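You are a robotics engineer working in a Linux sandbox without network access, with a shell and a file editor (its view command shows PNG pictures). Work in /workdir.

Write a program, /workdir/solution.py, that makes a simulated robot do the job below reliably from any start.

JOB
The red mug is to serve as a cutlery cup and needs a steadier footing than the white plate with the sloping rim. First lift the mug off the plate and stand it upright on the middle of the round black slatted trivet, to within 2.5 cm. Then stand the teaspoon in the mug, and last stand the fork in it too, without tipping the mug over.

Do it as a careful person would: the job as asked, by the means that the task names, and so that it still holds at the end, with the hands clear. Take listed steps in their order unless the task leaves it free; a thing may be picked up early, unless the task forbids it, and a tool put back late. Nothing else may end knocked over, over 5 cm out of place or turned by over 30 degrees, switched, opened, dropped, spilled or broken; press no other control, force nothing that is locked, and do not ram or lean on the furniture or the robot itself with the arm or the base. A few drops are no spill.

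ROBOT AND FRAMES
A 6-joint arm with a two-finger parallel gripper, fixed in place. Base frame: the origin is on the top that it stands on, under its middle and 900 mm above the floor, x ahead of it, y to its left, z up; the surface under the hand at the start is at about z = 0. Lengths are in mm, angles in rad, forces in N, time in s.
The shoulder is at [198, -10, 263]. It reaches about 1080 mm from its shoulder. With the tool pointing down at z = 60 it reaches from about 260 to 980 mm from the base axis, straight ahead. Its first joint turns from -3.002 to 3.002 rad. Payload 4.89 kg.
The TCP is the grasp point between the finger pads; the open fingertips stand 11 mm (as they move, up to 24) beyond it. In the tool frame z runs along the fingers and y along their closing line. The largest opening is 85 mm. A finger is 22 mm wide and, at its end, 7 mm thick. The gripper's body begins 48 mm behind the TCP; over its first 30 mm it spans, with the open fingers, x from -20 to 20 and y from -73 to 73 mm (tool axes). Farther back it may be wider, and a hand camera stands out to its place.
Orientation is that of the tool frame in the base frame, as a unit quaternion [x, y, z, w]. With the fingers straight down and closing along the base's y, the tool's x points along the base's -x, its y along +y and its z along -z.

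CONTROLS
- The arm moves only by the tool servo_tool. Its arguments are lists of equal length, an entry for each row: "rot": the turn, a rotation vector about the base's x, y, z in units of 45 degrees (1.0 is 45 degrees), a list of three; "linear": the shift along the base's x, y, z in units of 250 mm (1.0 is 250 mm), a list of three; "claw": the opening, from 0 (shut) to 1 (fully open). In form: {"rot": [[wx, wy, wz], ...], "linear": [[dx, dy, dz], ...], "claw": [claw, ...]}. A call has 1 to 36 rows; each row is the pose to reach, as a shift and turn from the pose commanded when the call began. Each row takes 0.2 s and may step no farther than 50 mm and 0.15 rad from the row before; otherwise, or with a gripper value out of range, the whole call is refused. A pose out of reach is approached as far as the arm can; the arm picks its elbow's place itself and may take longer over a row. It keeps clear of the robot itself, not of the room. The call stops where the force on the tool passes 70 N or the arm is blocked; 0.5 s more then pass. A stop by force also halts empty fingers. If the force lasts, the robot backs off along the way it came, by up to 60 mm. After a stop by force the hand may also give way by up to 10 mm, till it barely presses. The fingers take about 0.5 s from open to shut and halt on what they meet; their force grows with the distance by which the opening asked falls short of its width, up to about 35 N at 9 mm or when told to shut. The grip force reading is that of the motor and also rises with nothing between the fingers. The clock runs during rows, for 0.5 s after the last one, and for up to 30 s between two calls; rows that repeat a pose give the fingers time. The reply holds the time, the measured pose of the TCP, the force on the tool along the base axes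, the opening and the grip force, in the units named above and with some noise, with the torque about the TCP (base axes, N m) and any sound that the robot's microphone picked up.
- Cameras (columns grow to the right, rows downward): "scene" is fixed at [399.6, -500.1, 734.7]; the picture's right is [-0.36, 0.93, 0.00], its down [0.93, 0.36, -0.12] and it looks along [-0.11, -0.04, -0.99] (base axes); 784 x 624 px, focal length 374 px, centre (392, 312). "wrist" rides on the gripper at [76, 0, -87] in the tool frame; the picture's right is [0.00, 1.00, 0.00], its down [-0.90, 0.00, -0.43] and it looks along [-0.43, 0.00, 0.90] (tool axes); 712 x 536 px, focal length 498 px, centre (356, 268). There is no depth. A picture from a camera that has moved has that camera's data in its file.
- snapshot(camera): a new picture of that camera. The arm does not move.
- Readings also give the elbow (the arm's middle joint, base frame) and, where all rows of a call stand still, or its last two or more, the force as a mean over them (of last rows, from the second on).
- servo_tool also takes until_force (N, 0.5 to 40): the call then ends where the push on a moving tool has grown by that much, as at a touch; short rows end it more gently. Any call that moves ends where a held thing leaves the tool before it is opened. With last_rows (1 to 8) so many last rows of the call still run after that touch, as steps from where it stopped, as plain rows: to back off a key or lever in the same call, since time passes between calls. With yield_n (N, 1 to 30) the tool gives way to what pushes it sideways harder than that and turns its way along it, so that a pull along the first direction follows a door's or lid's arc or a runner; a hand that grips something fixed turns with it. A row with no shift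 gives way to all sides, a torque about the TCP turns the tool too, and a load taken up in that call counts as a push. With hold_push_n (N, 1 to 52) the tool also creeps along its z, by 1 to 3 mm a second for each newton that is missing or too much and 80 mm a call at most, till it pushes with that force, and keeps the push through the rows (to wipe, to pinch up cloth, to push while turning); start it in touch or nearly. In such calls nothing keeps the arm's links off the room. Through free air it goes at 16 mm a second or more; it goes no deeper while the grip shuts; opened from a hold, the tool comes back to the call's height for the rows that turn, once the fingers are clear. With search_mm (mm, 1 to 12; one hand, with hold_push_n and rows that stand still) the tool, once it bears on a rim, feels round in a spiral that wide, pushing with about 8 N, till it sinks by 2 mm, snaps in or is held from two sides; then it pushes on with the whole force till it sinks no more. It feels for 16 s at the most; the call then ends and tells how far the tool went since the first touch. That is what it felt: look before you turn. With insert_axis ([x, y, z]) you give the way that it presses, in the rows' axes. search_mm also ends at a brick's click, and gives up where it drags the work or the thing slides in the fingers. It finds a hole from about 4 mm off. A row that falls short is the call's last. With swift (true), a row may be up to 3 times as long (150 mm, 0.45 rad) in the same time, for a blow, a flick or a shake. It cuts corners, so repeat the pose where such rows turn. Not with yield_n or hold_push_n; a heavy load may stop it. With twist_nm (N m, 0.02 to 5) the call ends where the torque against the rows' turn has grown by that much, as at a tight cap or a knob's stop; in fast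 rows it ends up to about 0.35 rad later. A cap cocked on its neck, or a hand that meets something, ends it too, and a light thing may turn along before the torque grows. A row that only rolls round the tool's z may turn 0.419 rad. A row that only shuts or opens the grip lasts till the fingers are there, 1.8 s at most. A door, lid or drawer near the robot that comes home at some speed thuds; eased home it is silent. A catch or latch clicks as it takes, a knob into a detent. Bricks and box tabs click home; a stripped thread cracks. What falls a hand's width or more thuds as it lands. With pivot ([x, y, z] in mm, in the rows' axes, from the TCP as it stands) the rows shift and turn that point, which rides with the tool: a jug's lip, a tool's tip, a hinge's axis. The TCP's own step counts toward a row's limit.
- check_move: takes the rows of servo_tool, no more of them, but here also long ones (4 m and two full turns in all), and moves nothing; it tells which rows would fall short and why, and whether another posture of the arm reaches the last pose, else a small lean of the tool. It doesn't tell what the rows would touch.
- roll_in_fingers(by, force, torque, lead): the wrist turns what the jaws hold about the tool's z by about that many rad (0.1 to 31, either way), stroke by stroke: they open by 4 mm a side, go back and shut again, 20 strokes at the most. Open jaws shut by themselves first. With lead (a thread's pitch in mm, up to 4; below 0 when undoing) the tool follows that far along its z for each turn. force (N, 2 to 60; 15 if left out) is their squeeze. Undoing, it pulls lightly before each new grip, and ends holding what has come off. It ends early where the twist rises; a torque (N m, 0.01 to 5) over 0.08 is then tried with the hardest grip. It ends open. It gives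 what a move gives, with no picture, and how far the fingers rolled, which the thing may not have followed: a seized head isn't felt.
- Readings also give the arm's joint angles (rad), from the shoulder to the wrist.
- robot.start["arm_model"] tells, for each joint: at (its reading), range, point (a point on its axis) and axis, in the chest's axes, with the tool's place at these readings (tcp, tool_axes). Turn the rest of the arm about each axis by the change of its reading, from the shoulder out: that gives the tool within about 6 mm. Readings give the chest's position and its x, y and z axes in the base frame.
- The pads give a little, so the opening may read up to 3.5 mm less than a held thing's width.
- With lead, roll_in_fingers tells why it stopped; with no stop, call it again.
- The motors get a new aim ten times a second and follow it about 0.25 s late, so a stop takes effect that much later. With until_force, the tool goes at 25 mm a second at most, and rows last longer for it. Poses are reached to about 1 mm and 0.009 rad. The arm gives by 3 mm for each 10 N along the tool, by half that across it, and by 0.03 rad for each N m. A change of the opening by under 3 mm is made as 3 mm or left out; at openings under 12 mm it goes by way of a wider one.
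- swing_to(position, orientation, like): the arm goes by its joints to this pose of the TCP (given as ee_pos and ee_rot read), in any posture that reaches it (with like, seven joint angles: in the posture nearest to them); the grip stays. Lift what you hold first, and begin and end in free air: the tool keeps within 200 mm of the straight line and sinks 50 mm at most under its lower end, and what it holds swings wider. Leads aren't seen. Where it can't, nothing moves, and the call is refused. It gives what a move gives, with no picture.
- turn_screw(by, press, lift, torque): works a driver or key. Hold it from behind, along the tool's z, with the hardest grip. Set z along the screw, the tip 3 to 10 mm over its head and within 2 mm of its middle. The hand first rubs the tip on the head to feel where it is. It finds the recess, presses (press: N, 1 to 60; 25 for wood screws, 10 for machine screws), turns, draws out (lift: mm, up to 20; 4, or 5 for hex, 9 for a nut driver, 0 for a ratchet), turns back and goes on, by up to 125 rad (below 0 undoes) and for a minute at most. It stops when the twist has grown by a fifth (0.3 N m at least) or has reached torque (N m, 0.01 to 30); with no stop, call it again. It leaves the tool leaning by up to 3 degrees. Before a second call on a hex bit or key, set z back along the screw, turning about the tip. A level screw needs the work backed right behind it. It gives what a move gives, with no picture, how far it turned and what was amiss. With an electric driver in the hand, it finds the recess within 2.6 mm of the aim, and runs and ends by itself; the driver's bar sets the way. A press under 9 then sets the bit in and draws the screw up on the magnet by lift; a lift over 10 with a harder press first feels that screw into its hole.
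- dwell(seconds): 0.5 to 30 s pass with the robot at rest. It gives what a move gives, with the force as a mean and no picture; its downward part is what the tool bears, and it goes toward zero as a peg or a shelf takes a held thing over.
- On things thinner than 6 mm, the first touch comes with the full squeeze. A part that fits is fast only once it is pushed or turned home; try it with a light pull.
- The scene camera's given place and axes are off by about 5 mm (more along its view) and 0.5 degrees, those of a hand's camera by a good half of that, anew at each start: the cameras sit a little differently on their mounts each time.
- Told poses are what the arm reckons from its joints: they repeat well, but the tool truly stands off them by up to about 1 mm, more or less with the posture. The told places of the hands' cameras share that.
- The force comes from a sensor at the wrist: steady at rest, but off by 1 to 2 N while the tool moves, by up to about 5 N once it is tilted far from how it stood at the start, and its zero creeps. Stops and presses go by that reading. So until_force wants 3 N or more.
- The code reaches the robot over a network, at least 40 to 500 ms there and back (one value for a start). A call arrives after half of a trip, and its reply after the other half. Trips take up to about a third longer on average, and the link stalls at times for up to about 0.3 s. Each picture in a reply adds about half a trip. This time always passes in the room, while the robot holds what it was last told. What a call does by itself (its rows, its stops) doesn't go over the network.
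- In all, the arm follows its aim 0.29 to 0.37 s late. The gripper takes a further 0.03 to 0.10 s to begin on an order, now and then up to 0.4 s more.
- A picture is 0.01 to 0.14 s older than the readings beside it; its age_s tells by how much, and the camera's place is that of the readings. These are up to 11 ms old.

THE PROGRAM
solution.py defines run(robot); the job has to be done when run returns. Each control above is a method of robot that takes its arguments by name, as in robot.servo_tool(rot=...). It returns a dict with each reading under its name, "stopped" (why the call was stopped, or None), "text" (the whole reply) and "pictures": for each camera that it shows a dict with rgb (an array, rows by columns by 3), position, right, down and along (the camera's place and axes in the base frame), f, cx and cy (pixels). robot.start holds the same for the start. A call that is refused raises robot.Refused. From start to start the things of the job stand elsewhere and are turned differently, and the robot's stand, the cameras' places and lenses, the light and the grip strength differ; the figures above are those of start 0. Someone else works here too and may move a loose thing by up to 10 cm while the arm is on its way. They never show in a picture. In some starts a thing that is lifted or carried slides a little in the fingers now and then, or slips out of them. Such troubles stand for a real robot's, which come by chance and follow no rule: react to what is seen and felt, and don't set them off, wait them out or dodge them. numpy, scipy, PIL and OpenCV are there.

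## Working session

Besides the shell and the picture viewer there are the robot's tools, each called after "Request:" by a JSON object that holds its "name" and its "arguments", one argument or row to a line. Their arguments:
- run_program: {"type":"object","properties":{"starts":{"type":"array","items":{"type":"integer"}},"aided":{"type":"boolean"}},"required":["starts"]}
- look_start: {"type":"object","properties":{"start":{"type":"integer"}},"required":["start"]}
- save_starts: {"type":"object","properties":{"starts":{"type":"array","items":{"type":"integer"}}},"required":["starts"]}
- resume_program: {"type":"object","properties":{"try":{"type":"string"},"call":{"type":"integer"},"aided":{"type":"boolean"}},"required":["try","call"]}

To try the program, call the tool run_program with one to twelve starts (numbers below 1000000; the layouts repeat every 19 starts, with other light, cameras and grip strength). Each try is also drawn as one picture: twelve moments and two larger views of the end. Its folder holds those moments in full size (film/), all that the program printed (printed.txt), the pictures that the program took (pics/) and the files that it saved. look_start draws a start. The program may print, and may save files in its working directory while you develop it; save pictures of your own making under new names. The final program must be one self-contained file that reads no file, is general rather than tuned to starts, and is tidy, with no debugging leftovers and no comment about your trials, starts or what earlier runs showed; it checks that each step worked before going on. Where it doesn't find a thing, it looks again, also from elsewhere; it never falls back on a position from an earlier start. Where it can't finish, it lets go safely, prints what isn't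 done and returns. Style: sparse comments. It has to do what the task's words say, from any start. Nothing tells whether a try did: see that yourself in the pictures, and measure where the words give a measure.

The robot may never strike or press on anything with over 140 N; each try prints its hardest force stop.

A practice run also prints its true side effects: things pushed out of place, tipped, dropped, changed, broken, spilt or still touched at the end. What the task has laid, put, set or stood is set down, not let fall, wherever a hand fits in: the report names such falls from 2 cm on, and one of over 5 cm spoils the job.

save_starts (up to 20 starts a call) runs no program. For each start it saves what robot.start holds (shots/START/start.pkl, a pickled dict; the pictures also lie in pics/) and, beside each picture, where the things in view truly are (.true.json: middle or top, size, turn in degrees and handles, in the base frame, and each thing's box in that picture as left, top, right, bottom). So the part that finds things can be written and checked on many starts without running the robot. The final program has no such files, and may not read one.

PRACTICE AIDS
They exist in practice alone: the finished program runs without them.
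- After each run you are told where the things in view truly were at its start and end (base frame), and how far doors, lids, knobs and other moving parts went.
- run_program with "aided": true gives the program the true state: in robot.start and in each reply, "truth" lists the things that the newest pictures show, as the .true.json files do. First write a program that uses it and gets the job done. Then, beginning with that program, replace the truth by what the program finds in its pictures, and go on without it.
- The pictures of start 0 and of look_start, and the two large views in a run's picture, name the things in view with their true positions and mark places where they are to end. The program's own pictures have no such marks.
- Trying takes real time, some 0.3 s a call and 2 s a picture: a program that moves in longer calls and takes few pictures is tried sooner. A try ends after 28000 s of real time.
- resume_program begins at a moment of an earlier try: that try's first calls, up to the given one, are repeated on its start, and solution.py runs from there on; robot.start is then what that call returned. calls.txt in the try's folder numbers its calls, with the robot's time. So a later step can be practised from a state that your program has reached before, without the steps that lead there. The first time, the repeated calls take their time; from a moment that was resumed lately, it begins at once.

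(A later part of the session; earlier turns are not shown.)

View /workdir/dev/a.png

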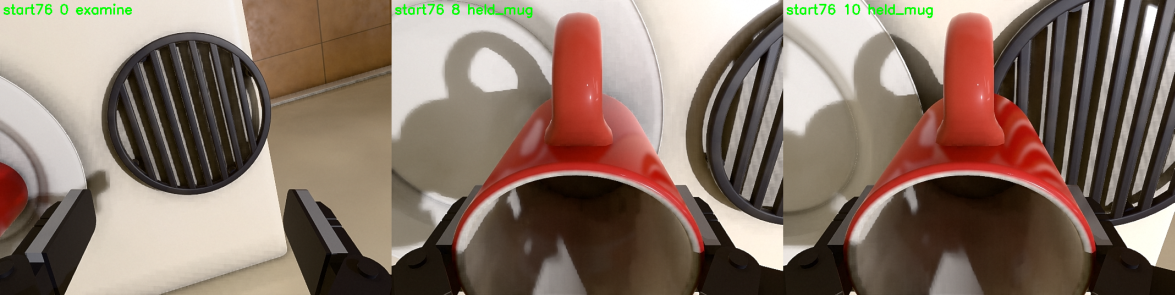

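```bash
cd /workdir/dev; ls; wc -l src/*.py sol.py; cat b.sh
```

```text
a.png
b.png
b.sh
b0.sh
base0.py
build.sh
c.png
cal2.pkl
chk.py
data.py
drop.py
dropmug.py
e1.py
ed.py
ev.py
geo.py
layouts.py
lg.sh
mont.py
mugonly.py
o1.txt
o2.txt
pick.py
pick2.py
seq.py
short.sh
shuttle.py
sol.py
src
src_v1
src_v2
t1.py
t10.pkl
t10.py
t11.py
t12.py
t13.pkl
t13.py
t14.py
t15.py
t16.pkl
t16.py
t17.py
t2.py
t20.py
t21.py
t22.py
t23.py
t24.py
t25.py
t3.py
t30.py
t31.py
t32.py
t33.py
t34.py
t35.py
t36.py
t37.py
t38.py
t39.py
t4.py
t40.py
t41.py
t42.py
t43.py
t44.pkl
t44.py
t45.py
t5.py
t6.py
t7.py
t8.py
t9.py
tab.py
   231 src/10_head.py
   155 src/20_model.py
   155 src/22_arm.py
   213 src/25_sight.py
   230 src/26_find.py
   162 src/30_plan.py
    31 src/35_plan2.py
   512 src/40_job.py
   183 src/90_aided.py
    20 src/91_calib.py
    10 src/92_touch.py
    98 src/95_trace.py
  1658 sol.py
  3658 total
cd /workdir/dev; cat src/10_head.py src/20_model.py src/22_arm.py src/25_sight.py src/26_find.py src/30_plan.py src/40_job.py > sol.py
if [ "$1" == final ]; then cp sol.py ../solution.py; else cat sol.py src/95_trace.py $1 > ../solution.py; fi
```

```bash
cd /workdir/dev; cat src/40_job.py
```

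```text
# ---------------------------------------------------------------- the job

# Scores from which a fit is believed.
SURE = {"mug": 0.6, "trivet": 0.65, "teaspoon": 0.35, "fork": 0.37}
PATIENCE = 25


def middle(thing):
    return thing.top if isinstance(thing, Round) else thing.spine(0)


class Job:
    def __init__(self, robot):
        pictures = robot.start["pictures"]
        self.room = Room(np.array(robot.start["ee_pos"]), np.array(pictures["scene"]["position"]))
        self.things = self.room.things
        self.arm = Arm(robot, self.room)
        self.first_pose = self.arm.p, self.arm.R
        self.pad_pictures = []
        self.offset = np.zeros(3)
        self.mug_placed = False
        self.stood = []
        self.hints = {}
        self.grasp = None
        self.held = None
        self.way_out = None
        self.released = {}
        self.tried_at = []
        self.handled = set()
        self.failed_holds = []
        self.least_width = 0.0
        self.open_view("wrist", pictures["wrist"])
        scene = self.open_view("scene", pictures["scene"])
        for top in self.spot("trivet", scene)[:1]:
            self.things["trivet"] = Round(top, TRIVET_R)
        for top in self.spot("mug", scene)[:1]:
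            self.things["mug"] = Round(top, MUG_R)
        self.note_egg_cup(scene)

    # ------------------------------------------------------------ looking

    def open_view(self, camera, picture):
        view, arm = View(picture), self.arm
        if camera == "wrist":
            if arm.width > FULL_OPENING - 1 and len(self.pad_pictures) < 8:
                self.pad_pictures.append(picture)
                offset, score = camera_offset(self.pad_pictures, *self.first_pose)
                self.offset = offset if score > 0.4 else self.offset
            view.eye += arm.R @ self.offset
        blocks = finger_blocks(arm.p, arm.R, arm.width) if camera == "wrist" else arm_blocks(arm.p, arm.R)
        return view.without(blocks + [grid(*(PEDESTAL + [[-4], [4]]).T).T])

    def look(self, camera="wrist"):
        return self.open_view(camera, self.arm.snapshot(camera))

    def inspect(self, target, distance, tried):
        """Point the hand camera at a place, from elsewhere than before; None if the arm can't."""
        for p, R in plan_views(self.arm, target, distance, tried):
            if self.arm.travel(p, R):
                view = self.look()
                tried.append(view.eye)
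                self.note_egg_cup(view)
                return view
        return None

    def note_egg_cup(self, view):
        for cup in find_egg_cups(view):
            if self.room.includes(cup.top, 90):
                self.things["egg cup"] = cup
                return

    def without_mug(self, view):
        return view.without(mug_blocks(self.things["mug"]))

    def spot(self, name, scene):
        """Places that the room's camera suggests for a thing."""
        if name == "mug":
            return spot_mug(scene)
        if name == "trivet":
            trivet, score = find_trivet(scene, SHOULDER, 1000)
            return [trivet.top] if score > 0.55 else []
        counter = self.room.counter()
        centre = (counter.min(0) + counter.max(0)) / 2
        spots = spot_piece(self.without_mug(scene), name, centre, apart(counter, centre).max(), 10)
        spots = [p for p, _ in spots if self.room.includes(p, 60) and not self.room.ground(p, 30)]
        return sorted(spots, key=lambda p: not self.room.includes(p, 10))

    def find(self, name, view):
        if name == "mug":
            return find_leaning_mug(view, view.on_level(view.centre, MUG_H + 10), 200)
        centre = view.on_level(view.centre, 0)
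        if name == "trivet":
            return find_trivet(view, centre, 300)
        view = self.without_mug(view)
        spots = [spot for spot in spot_piece(view, name, centre, 260, 5) if self.room.includes(spot[0], 120)]
        fits = [self.fit([view], name, *spot) for spot in spots[:3]]
        if name == "teaspoon":
            fits = [fit for fit in fits if not self.is_fork(view, *fit)]
        return best_of(fits)

    def fit(self, views, name, near, yaw, like=None):
        """A lying piece, in any way that it may lie near that place, or lying like a given one."""
        plate, ground = self.things["plate"], self.room.ground
        rests = RESTS[name] if name in self.handled else RESTS[name][:2]
        line = near + np.linspace(-1, 1, 15)[:, None] * PROFILES[name][-1, 0] * heading(yaw)
        under = [False, True][:1 + int(70 < apart(line, plate.top).min() < plate.radius + 12)]
        if like is not None:
            rests = [max(RESTS[name], key=lambda roll: like.axes[2, 1:] @ [np.sin(roll), np.cos(roll)])]
            under = [self.room.is_under_plate(like)]
        fits = [fit_lying(views, name, ground, near, yaw, rests)] if False in under else []
        if True in under:
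            views = [view.without([plate.top + circle(plate.radius + 1)]) for view in views]
            fits.append(fit_lying(views, name, partial(ground, on=("trivet",)), near, yaw, rests))
        return best_of(fits)

    def is_fork(self, view, spoon, score):
        """Whether the fork's outline explains a supposed teaspoon better."""
        yaw = bearing(spoon.axes[:, 0])
        return score > 0.2 and any(fit_lying([view], "fork", self.room.ground, spoon.spine(s), yaw, (0,))[1] > score
                                   for s in (-10, 0, 10))

    def places(self, name):
        """Where to look for a thing: where it was, where the room's camera hints, then all over."""
        start = self.hints.pop(name, middle(self.things[name]) if name in self.things else None)
        if start is not None:
            yield start
        yield from self.spot(name, self.look("scene"))[:2]
        spots = grid(*[np.arange(-900, 901, 170)] * 2, [MUG_H if name == "mug" else 0]).T
        spots = spots[self.room.includes(spots, 70) & (self.room.ahead(spots) > 170)]
        order = apart(spots, spots.mean(0) if start is None else start) + 10 * self.room.ground(spots)
        for count, i in enumerate(np.argsort(order), 1):
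            yield spots[i]
            if count % 4 == 0:
                yield from self.spot(name, self.look("scene"))[:1]

    def examine(self, name, target, tried):
        """Look at a place until what shows there is clear; returns the fit and the last view."""
        views, thing, score = [], None, 0.0
        for _ in range(4):
            view = self.inspect(target, 240 if name == "mug" else 300, tried)
            thing, score = self.find(name, view) if view else (None, 0.0)
            if score < (0.55 if name in self.handled else 0.75) * SURE[name]:
                break
            aimed, target = apart(middle(thing), target), middle(thing)
            if aimed > 80:
                views, score = [], 0.0
                continue
            if name in PROFILES:
                # Several views together tell more, and tell how a piece is rolled.
                views = views * int(aimed < 25) + [self.without_mug(view)]
                if len(views) > 1:
                    thing, score = self.fit(views, name, thing.origin, bearing(thing.axes[:, 0]))
                    score += 0.04 * len(views)
                elif thing.axes[2, 2] < 0.95 or name in self.handled:
                    continue
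            if score > SURE[name]:
                break
        return thing, score, view

    def locate(self, name, guess=True):
        """Find a thing in close, well-aimed pictures; with guess, the likeliest fit does at a pinch."""
        tried, fits = [], []
        for target in self.places(name):
            thing, score, view = self.examine(name, target, tried)
            if score > SURE[name]:
                self.things[name] = thing
                return view
            fits.append((thing, score))
        thing, score = best_of(fit for fit in fits if fit[1] and self.room.includes(middle(fit[0]), -20))
        if guess and score > 0.7 * SURE[name]:
            self.things[name] = thing
            return None
        self.things.pop(name, None)
        raise Missing(f"the {name} is nowhere to be seen")

    def recheck_mug(self, view):
        """Measure the mug and the trivet anew in a picture from above; returns whether the mug shows."""
        mug, score = find_mug(view, self.things["mug"].top)
        if score > SURE["mug"]:
            self.things["mug"] = mug
            self.recheck_trivet(view, mug)
        return score > SURE["mug"]

    def recheck_trivet(self, view, mug):
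        trivet, score = find_trivet(view.without(mug_blocks(mug)), self.things["trivet"].top)
        if score > SURE["trivet"]:
            self.things["trivet"] = trivet
        return score > SURE["trivet"]

    def mug_is_home(self, tolerance):
        mug = self.things["mug"]
        return apart(mug.top, self.things["trivet"].top) < tolerance and abs(mug.top[2] - TRIVET_H - MUG_H) < 12

    # ------------------------------------------------------------ holding

    def close_on(self, name, grasp, widths, balls):
        """Shut the fingers and check that they have met the thing."""
        arm = self.arm
        arm.grip(lack(4, widths[0]))
        if not widths[0] < arm.width < widths[1]:
            arm.grip(grasp.opening)
            raise Setback(f"the fingers missed the {name}")
        self.hints[name] = middle(self.things.pop(name))
        self.handled.add(name)
        self.held, self.grasp, arm.load = name, grasp, balls
        self.least_width = min(widths[0], arm.width / 2) if name in PROFILES else widths[0]

    def check_grip(self):
        if self.arm.width < self.least_width:
            raise Setback(f"the {self.held} slipped out")

    def let_go(self, opening):
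        self.arm.grip(opening)
        self.held, self.arm.load = None, None

    def back_out(self, distance):
        way, self.way_out = self.way_out, None
        self.arm.shift(distance * way)

    def put_back(self):
        arm, grasp = self.arm, self.grasp
        if self.held == "mug":
            footing = plan_footing(self.room, arm.p)
            for _ in range(3):
                if apart(arm.p, footing) > 3:
                    arm.shift(2 * UP)
                    arm.feel(at_height(footing, arm.p[2]), arm.R)
            arm.feel(at_height(arm.p, MUG_H - MUG_GRIP - 10), arm.R)
        else:
            if self.way_out is not None:
                self.back_out(lack(arm.p[2], 230))
            if apart(arm.p, grasp.p) < 10 or arm.travel(grasp.p + 45 * grasp.way_out, grasp.R):
                arm.feel(grasp.p - 2 * UP, grasp.R)
            else:
                arm.feel(at_height(arm.p, fingertip(arm.width)), arm.R)
        self.way_out = -arm.R[:, 2] if self.held == "mug" else grasp.way_out
        self.let_go(grasp.opening)

    def recover(self):
        """Put back what is still held, and get the open hand into free air."""
        arm, name = self.arm, self.held
        if name:
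            if arm.width >= self.least_width:
                self.put_back()
            self.hints[name] = at_height(arm.p, MUG_H + 10 if name == "mug" else 0)
            self.held, arm.load = None, None
        self.way_out = UP if self.way_out is None else self.way_out
        self.back_out(np.clip(190 - arm.p[2], 10, 85))
        arm.grip(FULL_OPENING)

    # ------------------------------------------------------------ the mug

    def move_mug(self):
        view = self.locate("trivet")
        # A trivet that juts over the counter's edge may rock unless it is loaded a little inboard.
        inboard = -7 * towards_edge(view, self.things["trivet"]) if view else np.zeros(3)
        view = self.locate("mug")
        if "plate" not in self.things:
            plate, score = find_plate(view, self.things["mug"].top) if view else (None, 0.0)
            roughly = Round(at_height(self.things["mug"].top, PLATE_H), PLATE_R + 30)
            self.things["plate"] = plate if score > 0.18 else roughly
        if not self.mug_is_home(20):
            handle, R = self.take_mug()
            self.carry_mug(handle, R, inboard)
            self.set_mug_down(handle)
            if not (self.recheck_mug(self.look()) and self.mug_is_home(20)):
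                raise Setback("the mug does not stand on the middle of the trivet")
        self.mug_placed = True

    def take_mug(self):
        """Grip the mug; returns its handle's direction in the tool, and the tool's turn for setting it down."""
        arm = self.arm
        for _ in range(4):
            for grasp, R_down in plan_mug_grips(self.room):
                if arm.travel(grasp.p + MUG_HOVER * grasp.way_out, grasp.R, grasp.p):
                    break
            else:
                raise Setback("the mug is out of reach")
            before = self.things["mug"]
            mug, score = find_leaning_mug(self.look(), before.top)
            if score < SURE["mug"]:
                raise Setback("the mug is no longer there")
            self.things["mug"] = mug
            turn = mug.lean @ before.lean.T
            if length(mug.top - before.top) < 8 and np.cos(mug.handle - before.handle) > 0.98 and turn[2, 2] > 0.99:
                break
        else:
            raise Setback("the mug does not stay put")
        grasp = Grasp(mug.top - MUG_GRIP * mug.lean[:, 2], turn @ grasp.R, turn @ grasp.way_out, FULL_OPENING)
        arm.shift(grasp.p + (MUG_GRIP + 25) * grasp.way_out - arm.p, R=grasp.R)
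        self.way_out = grasp.way_out
        if arm.feel(grasp.p, grasp.R):
            raise Setback("a finger met the mug's rim")
        if self.fit_between_fingers(self.look(), mug.lean[:, 2])[1] < 0.5:
            raise Setback("the mug is not between the fingers")
        self.close_on("mug", grasp, (70, 83), None)
        upright = mug.lean.T @ arm.R
        arm.shift(lack(arm.p[2] + MUG_GRIP - MUG_H, self.carry_height()) * UP, 10, upright)
        return upright.T @ heading(mug.handle), R_down

    def carry_height(self):
        cup, way = self.things.get("egg cup"), np.array([self.arm.p, self.things["trivet"].top])
        return 8 + (EGG_CUP_H if cup and outside_hull(way, cup.top) < cup.radius + MUG_HANDLE else PLATE_H)

    def fit_between_fingers(self, view, axis):
        return fit_held_mug(view, self.arm.p + MUG_GRIP * axis, frame(axis, np.cross(self.arm.R[:, 1], axis)))

    def held_mug(self, handle):
        """Measure the mug in the fingers in a new picture; returns it, and whether the trivet shows."""
        view = self.look()
        self.check_grip()
        top, score = self.fit_between_fingers(view, UP)
        if score < 0.4:
            raise Setback("the mug sits askew in the fingers")
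        mug = Round(top, MUG_R, bearing(self.arm.R @ handle))
        return mug, self.recheck_trivet(view, mug)

    def carry_mug(self, handle, R, inboard):
        """Go in short, guarded hops, so low that a mug that slips lands while still between the pads."""
        arm, touched = self.arm, False
        seat = inboard - MUG_BALANCE * R @ handle
        for _ in range(25):
            mug, trivet_shows = self.held_mug(handle)
            way = (self.things["trivet"].top + seat - mug.top) * [1, 1, 0]
            if length(way) < 5:
                break
            if mug.top[2] < arm.p[2] + MUG_GRIP - 14:
                raise Setback("the mug has slid in the fingers")
            rise = lack(mug.top[2] - MUG_H, self.carry_height())
            if rise > 5 or touched:
                arm.shift(max(rise, 7) * UP, 10)
                touched = False
                continue
            share = 1 / np.ceil(length(way) / MUG_HOP)
            turn = share * Rotation.from_matrix(R @ arm.R.T).as_rotvec()
            touched = arm.feel(arm.p + share * way, Rotation.from_rotvec(turn).as_matrix() @ arm.R)
        if not trivet_shows or length(way) >= 5:
            raise Setback("the mug does not get to the middle of the trivet")

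    def set_mug_down(self, handle):
        arm = self.arm
        if not arm.feel(at_height(arm.p, TRIVET_H + MUG_H - MUG_GRIP - 12), arm.R, 4.0):
            raise Setback("the mug does not come to rest on the trivet")
        self.things["mug"], _ = self.held_mug(handle)
        self.let_go(FULL_OPENING)
        self.way_out = -arm.R[:, 2]
        self.back_out(MUG_HOVER)

    # ------------------------------------------------------------ the cutlery

    def stand_piece(self, name):
        near_mug = name in self.hints and apart(self.hints[name], self.things["mug"].top) < 130
        if not (near_mug and self.seen_in_mug(name, (1, -1), 0.34)) and self.still_lies_about(name):
            hold = self.take_piece(name)
            self.put_in_mug(hold)
            if not self.seen_in_mug(name, (hold.end,), 0.26):
                raise Setback(f"the {name} does not show in the mug")
        self.stood.append(name)

    def still_lies_about(self, name):
        """Find a piece on the counter; one that was let go inside the mug and lies nowhere else is in the mug."""
        if name == "teaspoon" and "fork" not in self.things:
            with contextlib.suppress(Missing):
                self.locate("fork")
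        try:
            self.locate(name, guess=name not in self.released)
        except Missing:
            if name not in self.released:
                raise
            self.things[name] = self.released[name]
            print(f"The {name} was let go inside the mug and lies nowhere else, but does not show clearly.")
            return False
        self.released.pop(name, None)
        return True

    def seen_in_mug(self, name, ends, needed):
        tried = []
        for _ in range(3):
            view = self.inspect(self.things["mug"].top + 20 * UP, 270, tried)
            if view and self.recheck_mug(view):
                piece, score = find_standing(view, name, self.things["mug"], ends)
                if score > needed:
                    self.things[name] = piece
                    return True
        return False

    def refit(self, name):
        """The piece in a picture from close by, allowing for a slide along its length."""
        view, piece = self.look(), self.things[name]
        yaw = bearing(piece.axes[:, 0])
        fits = [self.fit([view], name, piece.origin + s * heading(yaw), yaw, piece) for s in (0, -15, 15, -30, 30)]
        return max(fits, key=lambda fit: fit[1] - 0.002 * min(apart(fit[0].origin, piece.origin), 20))

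    def approach(self, piece):
        holds = plan_holds(self.room, piece, self.failed_holds)
        for first in range(0, len(holds), 6):
            options = [(hold.cost + stand.cost, hold) for hold in holds[first:first + 6]
                       for stand in plan_stands(self.room, hold)[:1]]
            for _, hold in sorted(options, key=lambda option: option[0]):
                if self.arm.travel(hold.p + PIECE_HOVER * hold.way_out, hold.R, hold.p):
                    return hold
        raise Setback(f"the {piece.name} is out of reach")

    def take_piece(self, name):
        arm, before = self.arm, self.things[name]
        again = any(apart(before.ends(), ends).max() < 8 for ends in self.tried_at)
        self.tried_at.append(before.ends())
        hold = self.approach(before)
        piece, score = self.refit(name)
        if score < 0.18 or apart(piece.ends(), before.ends()).max() > 9:
            if not again:
                raise Setback(f"the {name} has been moved")
            piece = before
        self.things[name] = piece
        hold.p = hold.p + (piece.spine(hold.station) - before.spine(hold.station)) * [1, 1, 0]
        arm.grip(hold.opening)
        self.way_out = hold.way_out
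        arm.shift(hold.p + 35 * hold.way_out - arm.p)
        touched = arm.feel(hold.p + 4 * hold.way_out, hold.R)
        pressing = again or name in self.handled or hold.bite < 3.5 or self.room.ground(piece.ends()).any()
        touched = touched or arm.feel(hold.p - 6 * pressing * UP, hold.R, 1.2)
        if touched:
            arm.shift(0.5 * UP)
        found, score = self.refit(name)
        astray = apart(found.spine(hold.station), piece.spine(hold.station)) > 9
        if not again and (score < 0.08 or astray or apart(found.ends(), piece.ends()).max() > 20):
            raise Setback(f"the {name} is not between the fingers")
        hold.piece = piece.seen_from(hold.p + (arm.p - hold.p) * UP, arm.R)
        self.failed_holds.append((name, hold.station))
        self.close_on(name, hold, (1.0, hold.opening - 5), hold.piece.balls())
        self.failed_holds.pop()
        if self.room.is_under_plate(piece):
            arm.shift(plan_withdrawal(arm), 8)
        self.back_out(45)
        self.check_grip()
        return hold

    def put_in_mug(self, hold):
        arm, name = self.arm, hold.piece.name
        mug_checked, failed = False, []
        for stand in plan_stands(self.room, hold)[:1]:
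            arm.take_first(plan_carries(arm, stand))
        for _ in range(4):
            for stand in plan_stands(self.room, hold):
                untried = all(turn_between(stand.R, R) > 0.2 for R in failed)
                if untried and arm.travel(stand.over, stand.R, stand.inside):
                    break
            else:
                self.failed_holds.append((name, hold.station))
                raise Setback(f"there is no way into the mug for the {name}")
            self.check_grip()
            self.way_out = unit(stand.over - stand.inside)
            arm.feel(stand.inside, stand.R)
            self.check_grip()
            view, mug = self.look(), self.things["mug"]
            rim_shows = view.shows(mug.top + circle(MUG_R)).mean() > 0.3
            lost = rim_shows and not mug_checked and fit_mug(view, mug.top)[1] < 0.35
            if length(arm.p - stand.inside) < 15 and not lost:
                self.released[name] = hold.piece.carried_to(arm.p, arm.R)
                self.hints[name] = mug.top
                self.let_go(hold.opening - 6)
                self.way_out = -arm.R[:, 2]
                self.back_out(50)
                self.things[name] = self.released[name]
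                arm.grip(FULL_OPENING)
                return
            self.back_out(length(stand.over - arm.p))
            self.recheck_trivet(self.locate("mug", guess=False), self.things["mug"])
            if not self.stood and not self.mug_is_home(23):
                self.mug_placed = False
                raise Setback("the mug has been moved off the middle of the trivet")
            mug_checked = True
            if not lost:
                failed.append(stand.R)
        raise Setback(f"the {name} does not go into the mug")

    # ------------------------------------------------------------ the whole

    def open_steps(self):
        steps = [] if self.mug_placed else [("stand the mug on the trivet", self.move_mug)]
        return steps + [(f"stand the {name} in the mug", partial(self.stand_piece, name))
                        for name in PROFILES if name not in self.stood]

    def work(self):
        """Take the steps in turn, starting one afresh after any mishap; ends with a free hand."""
        patience, upset = PATIENCE, False
        while self.open_steps() and patience > 0:
            try:
                if upset:
                    self.recover()
                    upset = False
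                self.open_steps()[0][1]()
            except Exception as mishap:
                print(f"Setback: {mishap}.")
                patience -= 9 if isinstance(mishap, Missing) else 1
                upset = True
        for _ in range(3 * upset):
                self.recover()
                return


def run(robot):
    job = Job(robot)
    job.work()
    if job.open_steps():
        print(f"Not done: {'; '.join(text for text, _ in job.open_steps())}.")
    elif not job.mug_is_home(25):
        print("Not done: the mug holds the teaspoon and the fork, but is off the middle of the trivet.")
    else:
        offset = apart(job.things["mug"].top, job.things["trivet"].top)
        print(f"Done: the mug stands {offset:.0f} mm from the trivet's middle, with the teaspoon and the fork in it.")
```

```bash
cd /workdir/dev; cat src/10_head.py src/20_model.py
```

```text
"""Stand the red mug on the trivet, then stand the teaspoon and the fork in it.

Lengths are in mm and angles in rad, in the base frame unless a name says otherwise.
"""
import contextlib
import copy
import itertools
from dataclasses import dataclass, field
from functools import cache, partial, reduce

import cv2
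import numpy as np
from scipy import ndimage
from scipy.spatial.transform import Rotation

UP = np.array([0.0, 0.0, 1.0])

MUG_R, MUG_GLAZE, MUG_WALL, MUG_H, MUG_DEPTH, MUG_HANDLE = 39.0, 38.3, 3.0, 95.0, 88.0, 77.0
MUG_BALANCE = 3.0
TRIVET_R, TRIVET_H = 90.0, 18.0
PLATE_R, PLATE_H = 134.0, 25.0
PLATE_SECTION = (72.0, 90.0, PLATE_R), (6.0, 17.0, PLATE_H)
EGG_CUP_R, EGG_CUP_H = 25.0, 62.0

# Rows: place along the piece (handle to head), half width, and how far its edge stands out on the face's side.
PROFILES = {
    "teaspoon": np.array([
        (-70, 1.5, -5.4), (-68, 3.3, -5.5), (-64, 4.4, -5.6), (-52, 4.4, -5.8), (-40, 4.1, -4.4),
        (-20, 3.3, -0.3), (0, 2.5, 3.5), (15, 2.0, 5.7), (22, 2.0, 5.4), (25, 2.6, 4.7),
        (28, 7.0, 3.5), (33, 11.0, 2.8), (40, 13.7, 2.5), (47, 14.5, 2.5), (55, 13.0, 2.3),
        (63, 9.0, 2.2), (68, 5.0, 2.0), (70, 2.0, 2.0)]),
    "fork": np.array([
        (-97.5, 1.5, -4.5), (-95.5, 4.0, -4.6), (-91, 5.6, -5.0), (-80, 5.6, -5.7), (-60, 5.2, -4.2),
        (-40, 4.4, -1.5), (-20, 3.2, 1.2), (0, 2.3, 3.5), (12, 2.2, 4.5), (18, 3.2, 4.3),
        (25, 6.3, 3.4), (33, 9.8, 1.5), (40, 11.7, -0.4), (48, 12.3, -3.0), (60, 11.7, -5.8),
        (70, 11.5, -4.0), (80, 11.4, 1.0), (90, 11.3, 8.0), (97.5, 11.2, 13.5)]),
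}
# The rolls about its length at which a piece can lie: face up, face down, on either edge.
RESTS = {"teaspoon": (0, np.pi), "fork": (0, np.pi, 1.73, -1.73)}
HOLLOWS = {"teaspoon": ((25, 36, 47, 58, 70), (0, 6.5, 8.5, 6.5, 0)), "fork": ((0, 1), (0, 0))}
HEAD_START, BALANCE_POINT = 22.0, 5.0

SHOULDER = np.array([60.0, 0.0, 263.0])
UPPER_ARM, FOREARM, UPPER_OFFSET, WRIST_OFFSET, WRIST_LINK, TOOL_LINK = 425, 392, 138, 133, 100, 242
ROLL_LIMIT = 3.0
PEDESTAL = np.array([(-128.0, -228.0, 60.0), (144.0, 123.0, 100.0)])
MAST = np.array([-95.0, -190.0])
CAMERA_IN_TOOL = np.array([76.0, 0.0, -87.0])
CAMERA_PITCH = 0.445
FULL_OPENING = 85.0
RULED_OUT = 50.0


class Setback(Exception):
    """A step did not work; the job looks again and retries."""


class Missing(Setback):
    """A thing was looked for all over the counter in vain."""


# ---------------------------------------------------------------- geometry

def unit(v):
    v = np.asarray(v, float)
    return v / np.maximum(np.linalg.norm(v, axis=-1, keepdims=True), 1e-9)


def dot(a, b):
    return np.sum(a * b, axis=-1)


def length(v):
    return np.linalg.norm(v, axis=-1)


def apart(a, b):
    """Distance as seen from above."""
    return length(a[..., :2] - b[..., :2])


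def heading(angle):
    return np.stack([np.cos(angle), np.sin(angle), np.zeros_like(angle, float)], -1)


def bearing(v):
    return np.arctan2(v[..., 1], v[..., 0])


def at_height(xy, z):
    return np.array([xy[0], xy[1], z], float)


def all_round(degrees):
    return np.radians(np.arange(0, 360, degrees))


def circle(radius, count=72):
    return radius * heading(np.linspace(0, 2 * np.pi, count, endpoint=False))


def frame(z, x):
    """Rotation matrices with the given z axis and their x axis nearest to x."""
    z = unit(z)
    x = unit(x - z * dot(x, z)[..., None])
    return np.stack(np.broadcast_arrays(x, np.cross(z, x), z), -1)


def rolled(axis, angle):
    turns = axis * np.asarray(angle)[..., None]
    return Rotation.from_rotvec(turns.reshape(-1, 3)).as_matrix().reshape(turns.shape + (3,))


def leaning(axis):
    """The shortest turns from the upright to these axes."""
    axis = unit(axis)
    return rolled(unit(np.cross(UP, axis)), np.arccos(axis[..., 2].clip(-1, 1)))


def turn_between(R0, R1):
    return np.arccos(np.clip((np.sum(R0 * R1, axis=(-1, -2)) - 1) / 2, -1, 1))


def slant(R):
    """The angle of the tool from pointing straight down."""
    return np.arccos(np.clip(-R[..., 2, 2], -1, 1))


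def place(points, p, R):
    return points @ np.swapaxes(R, -1, -2) + p[..., None, :]


def grid(*axes):
    return np.array(list(itertools.product(*axes)), float).T


def to_segment(points, a, b):
    a, b = a[..., None, :], b[..., None, :]
    t = np.clip(dot(points - a, b - a) / dot(b - a, b - a), 0, 1)
    return length(points - a - t[..., None] * (b - a))


def beyond(*excess):
    """Signed distance to a solid, given how far a point lies outside each of its bounds."""
    excess = np.stack(np.broadcast_arrays(*excess), -1)
    return length(np.maximum(excess, 0)) + np.minimum(excess.max(-1), 0)


def outside_hull(hull, points):
    """Signed distance, as seen from above, to the convex hull of some points."""
    x, y = (np.ascontiguousarray(points[..., i]) for i in (0, 1))
    return reduce(np.maximum, (x * way[0] + y * way[1] - (hull @ way).max() for way in circle(1, 48)))


# ---------------------------------------------------------------- things

@dataclass
class Round:
    """A round thing: the middle of its top, its radius and, for the mug, its handle's bearing and its lean."""
    top: np.ndarray
    radius: float
    handle: float = None
    lean: np.ndarray = field(default_factory=lambda: np.eye(3))


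@dataclass
class Piece:
    """A piece of cutlery; the axes are handle to head, across, and face."""
    name: str
    origin: np.ndarray
    axes: np.ndarray

    @property
    def half_length(self):
        return PROFILES[self.name][-1, 0]

    def half_width(self, s):
        return np.interp(s, *PROFILES[self.name][:, :2].T)

    def spine(self, s):
        return self.origin + own_spine(self.name, s) @ self.axes.T

    def ends(self):
        return self.spine([-self.half_length, self.half_length])

    def balls(self):
        s = np.linspace(-self.half_length, self.half_length, 22)
        across = np.maximum(self.half_width(s) - 2, 0)[:, None] * self.axes[:, 1]
        points = np.vstack([self.spine(s) + across, self.spine(s) - across])
        return np.c_[points, np.full(len(points), 2.0)]

    def carried_to(self, p, R):
        return Piece(self.name, p + R @ self.origin, R @ self.axes)

    def seen_from(self, p, R):
        return Piece(self.name, R.T @ (self.origin - p), R.T @ self.axes)


def own_spine(name, s):
    s = np.asarray(s, float)
    return np.stack([s, 0 * s, np.interp(s, *PROFILES[name][:, ::2].T)], -1)


def lying(name, ground, x, y, yaw, roll):
    """Origins and axes of a piece that has settled on the ground; a roll of pi is face down."""
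    s = np.linspace(-1, 1, 25) * PROFILES[name][-1, 0]
    facing = np.cos(roll)[:, None]
    bulge = np.hypot(np.interp(s, *HOLLOWS[name]) * np.maximum(facing, 0),
                     np.interp(s, *PROFILES[name][:, :2].T) * np.sin(roll)[:, None])
    underside = facing * own_spine(name, s)[:, 2] - bulge - 1
    along, middle = heading(yaw), np.stack([x, y, 0 * x], -1)
    needed = ground(middle[:, None] + s[:, None] * along[:, None]) - underside
    slopes = np.linspace(-0.45, 0.45, 61)
    rises = (needed[:, None] - slopes[:, None] * (s - BALANCE_POINT)).max(-1)
    slope = slopes[rises.argmin(-1)]
    origins = middle + (rises.min(-1) - slope * BALANCE_POINT)[:, None] * UP
    along = unit(along + slope[:, None] * UP)
    return origins, rolled(along, roll) @ frame(UP - along * along[:, 2:], along)


def standing(name, end, mug, rim_way, foot_way, foot_reach, roll):
    """Origins and axes of a piece in the mug, leaning on its rim; end is the lower one (1: head)."""
    half = PROFILES[name][-1, 0]
    tip, rest = own_spine(name, [end * half, end * (half - 108)])
    rest[2] -= np.interp(rest[0], *HOLLOWS[name])
    foot = mug.top + heading(foot_way) * foot_reach[:, None] - (MUG_DEPTH - 2) * UP
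    shaft = unit(mug.top + heading(rim_way) * (MUG_R - MUG_WALL - 2) - foot)
    axes = rolled(shaft, roll) @ frame(shaft, UP) @ frame(rest - tip, UP).T
    return foot - axes @ tip, axes


# ---------------------------------------------------------------- arm and room

def fingertip(opening):
    """How far the fingertips stand beyond the TCP."""
    return np.interp(opening, [0, 15, 34, 51, 68, 85], [23.8, 23.8, 22.8, 20.4, 16.4, 10.7])


def hand_balls(opening):
    """Balls (x, y, z, radius) in the tool frame: those of the fingers, and of the rest."""
    tip, half = fingertip(opening), opening / 2
    share = opening / FULL_OPENING
    fingers, body = [], [(83, 0, -98, 21), (55, 0, -115, 12), (0, 0, -70, 24)]
    for side, x in itertools.product((-1, 1), (-1, 1)):
        fingers += [(7 * x, side * (half + 4), tip - back, 4.5) for back in (4.5, 15, 26)]
        body += [(6 * x, side * (half + 7), tip - 42, 9),
                 (8 * x, side * (half + 24), tip - 50, 11),
                 (8 * x, side * (56 + 7 * share), -68 - 24 * share, 11),
                 (-40, side * 10, -99 + 10 * x, 17)]
    body += [(0, 0, z, 41) for z in (-112, -150, -195, -242, -270)]
    return np.array(fingers, float), np.array(body, float)


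def posture(p, R):
    """The arm's link points for tool poses, with the elbow up and the wrist unflipped."""
    z = R[..., 2]
    w3 = p - TOOL_LINK * z
    reach = np.maximum(apart(w3, SHOULDER), WRIST_OFFSET + 1)
    pan = bearing(w3 - SHOULDER) - np.arcsin(WRIST_OFFSET / reach)
    out, left = heading(pan), heading(pan + np.pi / 2)
    link = unit(np.cross(z, left))
    w2 = w3 - WRIST_LINK * link
    w1 = w2 - WRIST_OFFSET * left
    span = length(w1 - SHOULDER)
    bend = (UPPER_ARM ** 2 + span ** 2 - FOREARM ** 2) / (2 * UPPER_ARM * span)
    rise = np.arctan2((w1 - SHOULDER)[..., 2], dot(w1 - SHOULDER, out))
    rise = (rise + np.arccos(np.clip(bend, -1, 1)))[..., None]
    elbow = SHOULDER + UPPER_ARM * (out * np.cos(rise) + UP * np.sin(rise))
    roll = np.arctan2(dot(R[..., 1], link), -dot(R[..., 0], link))
    return dict(w1=w1, w2=w2, elbow=elbow, left=left, link=link, span=span, roll=roll,
                aslant=np.abs(dot(z, left)))


def with_roll(p, z, roll):
    """Tool orientations with the given z axis and reading of the last joint."""
    link = posture(p, frame(z, heading(0.3)))["link"]
    return frame(z, -link * np.cos(roll)[..., None] - np.cross(z, link) * np.sin(roll)[..., None])


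def to_pedestal(points):
    outside = np.abs(points - PEDESTAL.mean(0)) - np.ptp(PEDESTAL, axis=0) / 2
    return beyond(*np.moveaxis(outside, -1, 0))


def surface(name, thing, off):
    """The height of a round thing at a distance from its middle."""
    return np.interp(off, *PLATE_SECTION) if name == "plate" else thing.top[2]


class Room:
    """What is known to stand on the counter, and how far the counter and the room are known to reach."""

    def __init__(self, start, camera):
        self.things = {}
        self.on_counter = np.vstack([grid(*PEDESTAL.T).T, start])
        self.in_air = np.vstack([camera, start + circle(70, 12)])

    def counter(self):
        """Points whose hull lies on the counter."""
        points = [self.on_counter]
        for thing in self.things.values():
            points.append(thing.top + circle(thing.radius, 24) if isinstance(thing, Round) else thing.ends())
        return np.vstack(points)

    def ahead(self, points):
        """How far points lie from the arm's base towards the stretch of counter where the work is."""
        tops = [thing.top for thing in self.things.values() if isinstance(thing, Round)]
        return (points - SHOULDER) @ unit((np.mean(tops + [self.on_counter[-1]], 0) - SHOULDER) * [1, 1, 0])

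    def includes(self, points, margin):
        return (outside_hull(self.counter(), points) < margin) & (self.ahead(points) > 60)

    def overhang(self, points, radii):
        # Walls are flat, so whatever lies between places in the room is in the room too.
        return (outside_hull(np.vstack([self.counter(), self.in_air]), points) + radii).max(-1)

    def ground(self, points, margin=0.0, on=("plate", "trivet")):
        height = np.zeros(points.shape[:-1])
        for name in on:
            if name in self.things:
                thing = self.things[name]
                off = apart(points, thing.top)
                height = np.where(off < thing.radius + margin, surface(name, thing, off), height)
        return height

    def is_under_plate(self, piece):
        points = piece.balls()[:, :3]
        return bool((self.ground(points, 3, ("plate",)) - points[:, 2]).max() > 8)

    def gap(self, points, radii, skip=()):
        """Least distance from balls to the things on the counter and to the pedestal."""
        gap = to_pedestal(points)
        for name, thing in self.things.items():
            if name in skip:
                continue
            if isinstance(thing, Piece):
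                stations = thing.spine(np.linspace(-1, 1, 7) * thing.half_length)
                widths = thing.half_width(np.linspace(-5 / 6, 5 / 6, 6) * thing.half_length)
                for a, b, width in zip(stations, stations[1:], widths):
                    gap = np.minimum(gap, to_segment(points, a, b) - width)
                continue
            off = apart(points, thing.top)
            above = points[..., 2] - surface(name, thing, off)
            if thing.handle is None:
                gap = np.minimum(gap, beyond(off - thing.radius, above))
            else:
                ear = thing.top + heading(thing.handle) * (MUG_HANDLE - 18)
                gap = np.minimum(gap, beyond(np.abs(off - MUG_R + MUG_WALL / 2) - MUG_WALL / 2, above))
                gap = np.minimum(gap, beyond(apart(points, ear) - 18, above + 6))
        return (gap - radii).min(-1)

    def assess(self, p, R, opening, load=None, skip=()):
        """Margins of tool poses: to the arm itself, of the fingers, body and load, to the walls."""
        fingers, body = hand_balls(opening)
        arm = posture(p, R)
        w1, left = arm["w1"], arm["left"]
        hand = place(body[:, :3], p, R)
        links = np.stack([arm["w2"], arm["w2"] - 25 * arm["link"], arm["w2"] + 25 * left,
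                          w1, w1 - 20 * left, w1 + 60 * left,
                          *(w1 + t * (arm["elbow"] - w1) for t in (0.2, 0.4, 0.6))], -2)
        points = np.concatenate([hand, links], -2)
        radii = np.r_[body[:, 3], np.full(links.shape[-2], 43.0)]
        shoulder = SHOULDER + UPPER_OFFSET * left
        outer = slice(len(body) + 3)
        own = np.min([
            (to_segment(points, shoulder, arm["elbow"] + UPPER_OFFSET * left) - radii)[..., outer].min(-1) - 78,
            (to_segment(points, SHOULDER, shoulder + 20 * left) - radii)[..., outer].min(-1) - 84,
            (to_segment(hand, w1, arm["elbow"]) - body[:, 3]).min(-1) - 60,
            (to_segment(points, at_height(SHOULDER, 0), SHOULDER) - radii).min(-1) - 98,
            (apart(points, MAST) - radii).min(-1) - 41,
            (to_pedestal(points) - radii).min(-1) - 5,
            arm["span"] - 152, 800 - arm["span"],
            150 * (ROLL_LIMIT - np.abs(arm["roll"])), 300 * (0.92 - arm["aslant"])], 0)
        tips = place(fingers[:, :3], p, R)
        margins = dict(own=own, roll=arm["roll"], fingers=self.gap(tips, fingers[:, 3], skip),
                       body=np.minimum(self.gap(points, radii, skip), (points[..., 2] - radii).min(-1)),
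                       overhang=self.overhang(points, radii), load=np.full(own.shape, 99.0),
                       low=(tips[..., 2] - fingers[:, 3]).min(-1))
        if load is not None:
            held = place(load[:, :3], p, R)
            margins["load"] = self.gap(held, load[:, 3], skip)
            margins["low"] = np.minimum(margins["low"], (held[..., 2] - load[:, 3]).min(-1))
            margins["overhang"] = np.maximum(margins["overhang"], self.overhang(held, load[:, 3]))
        return margins
```

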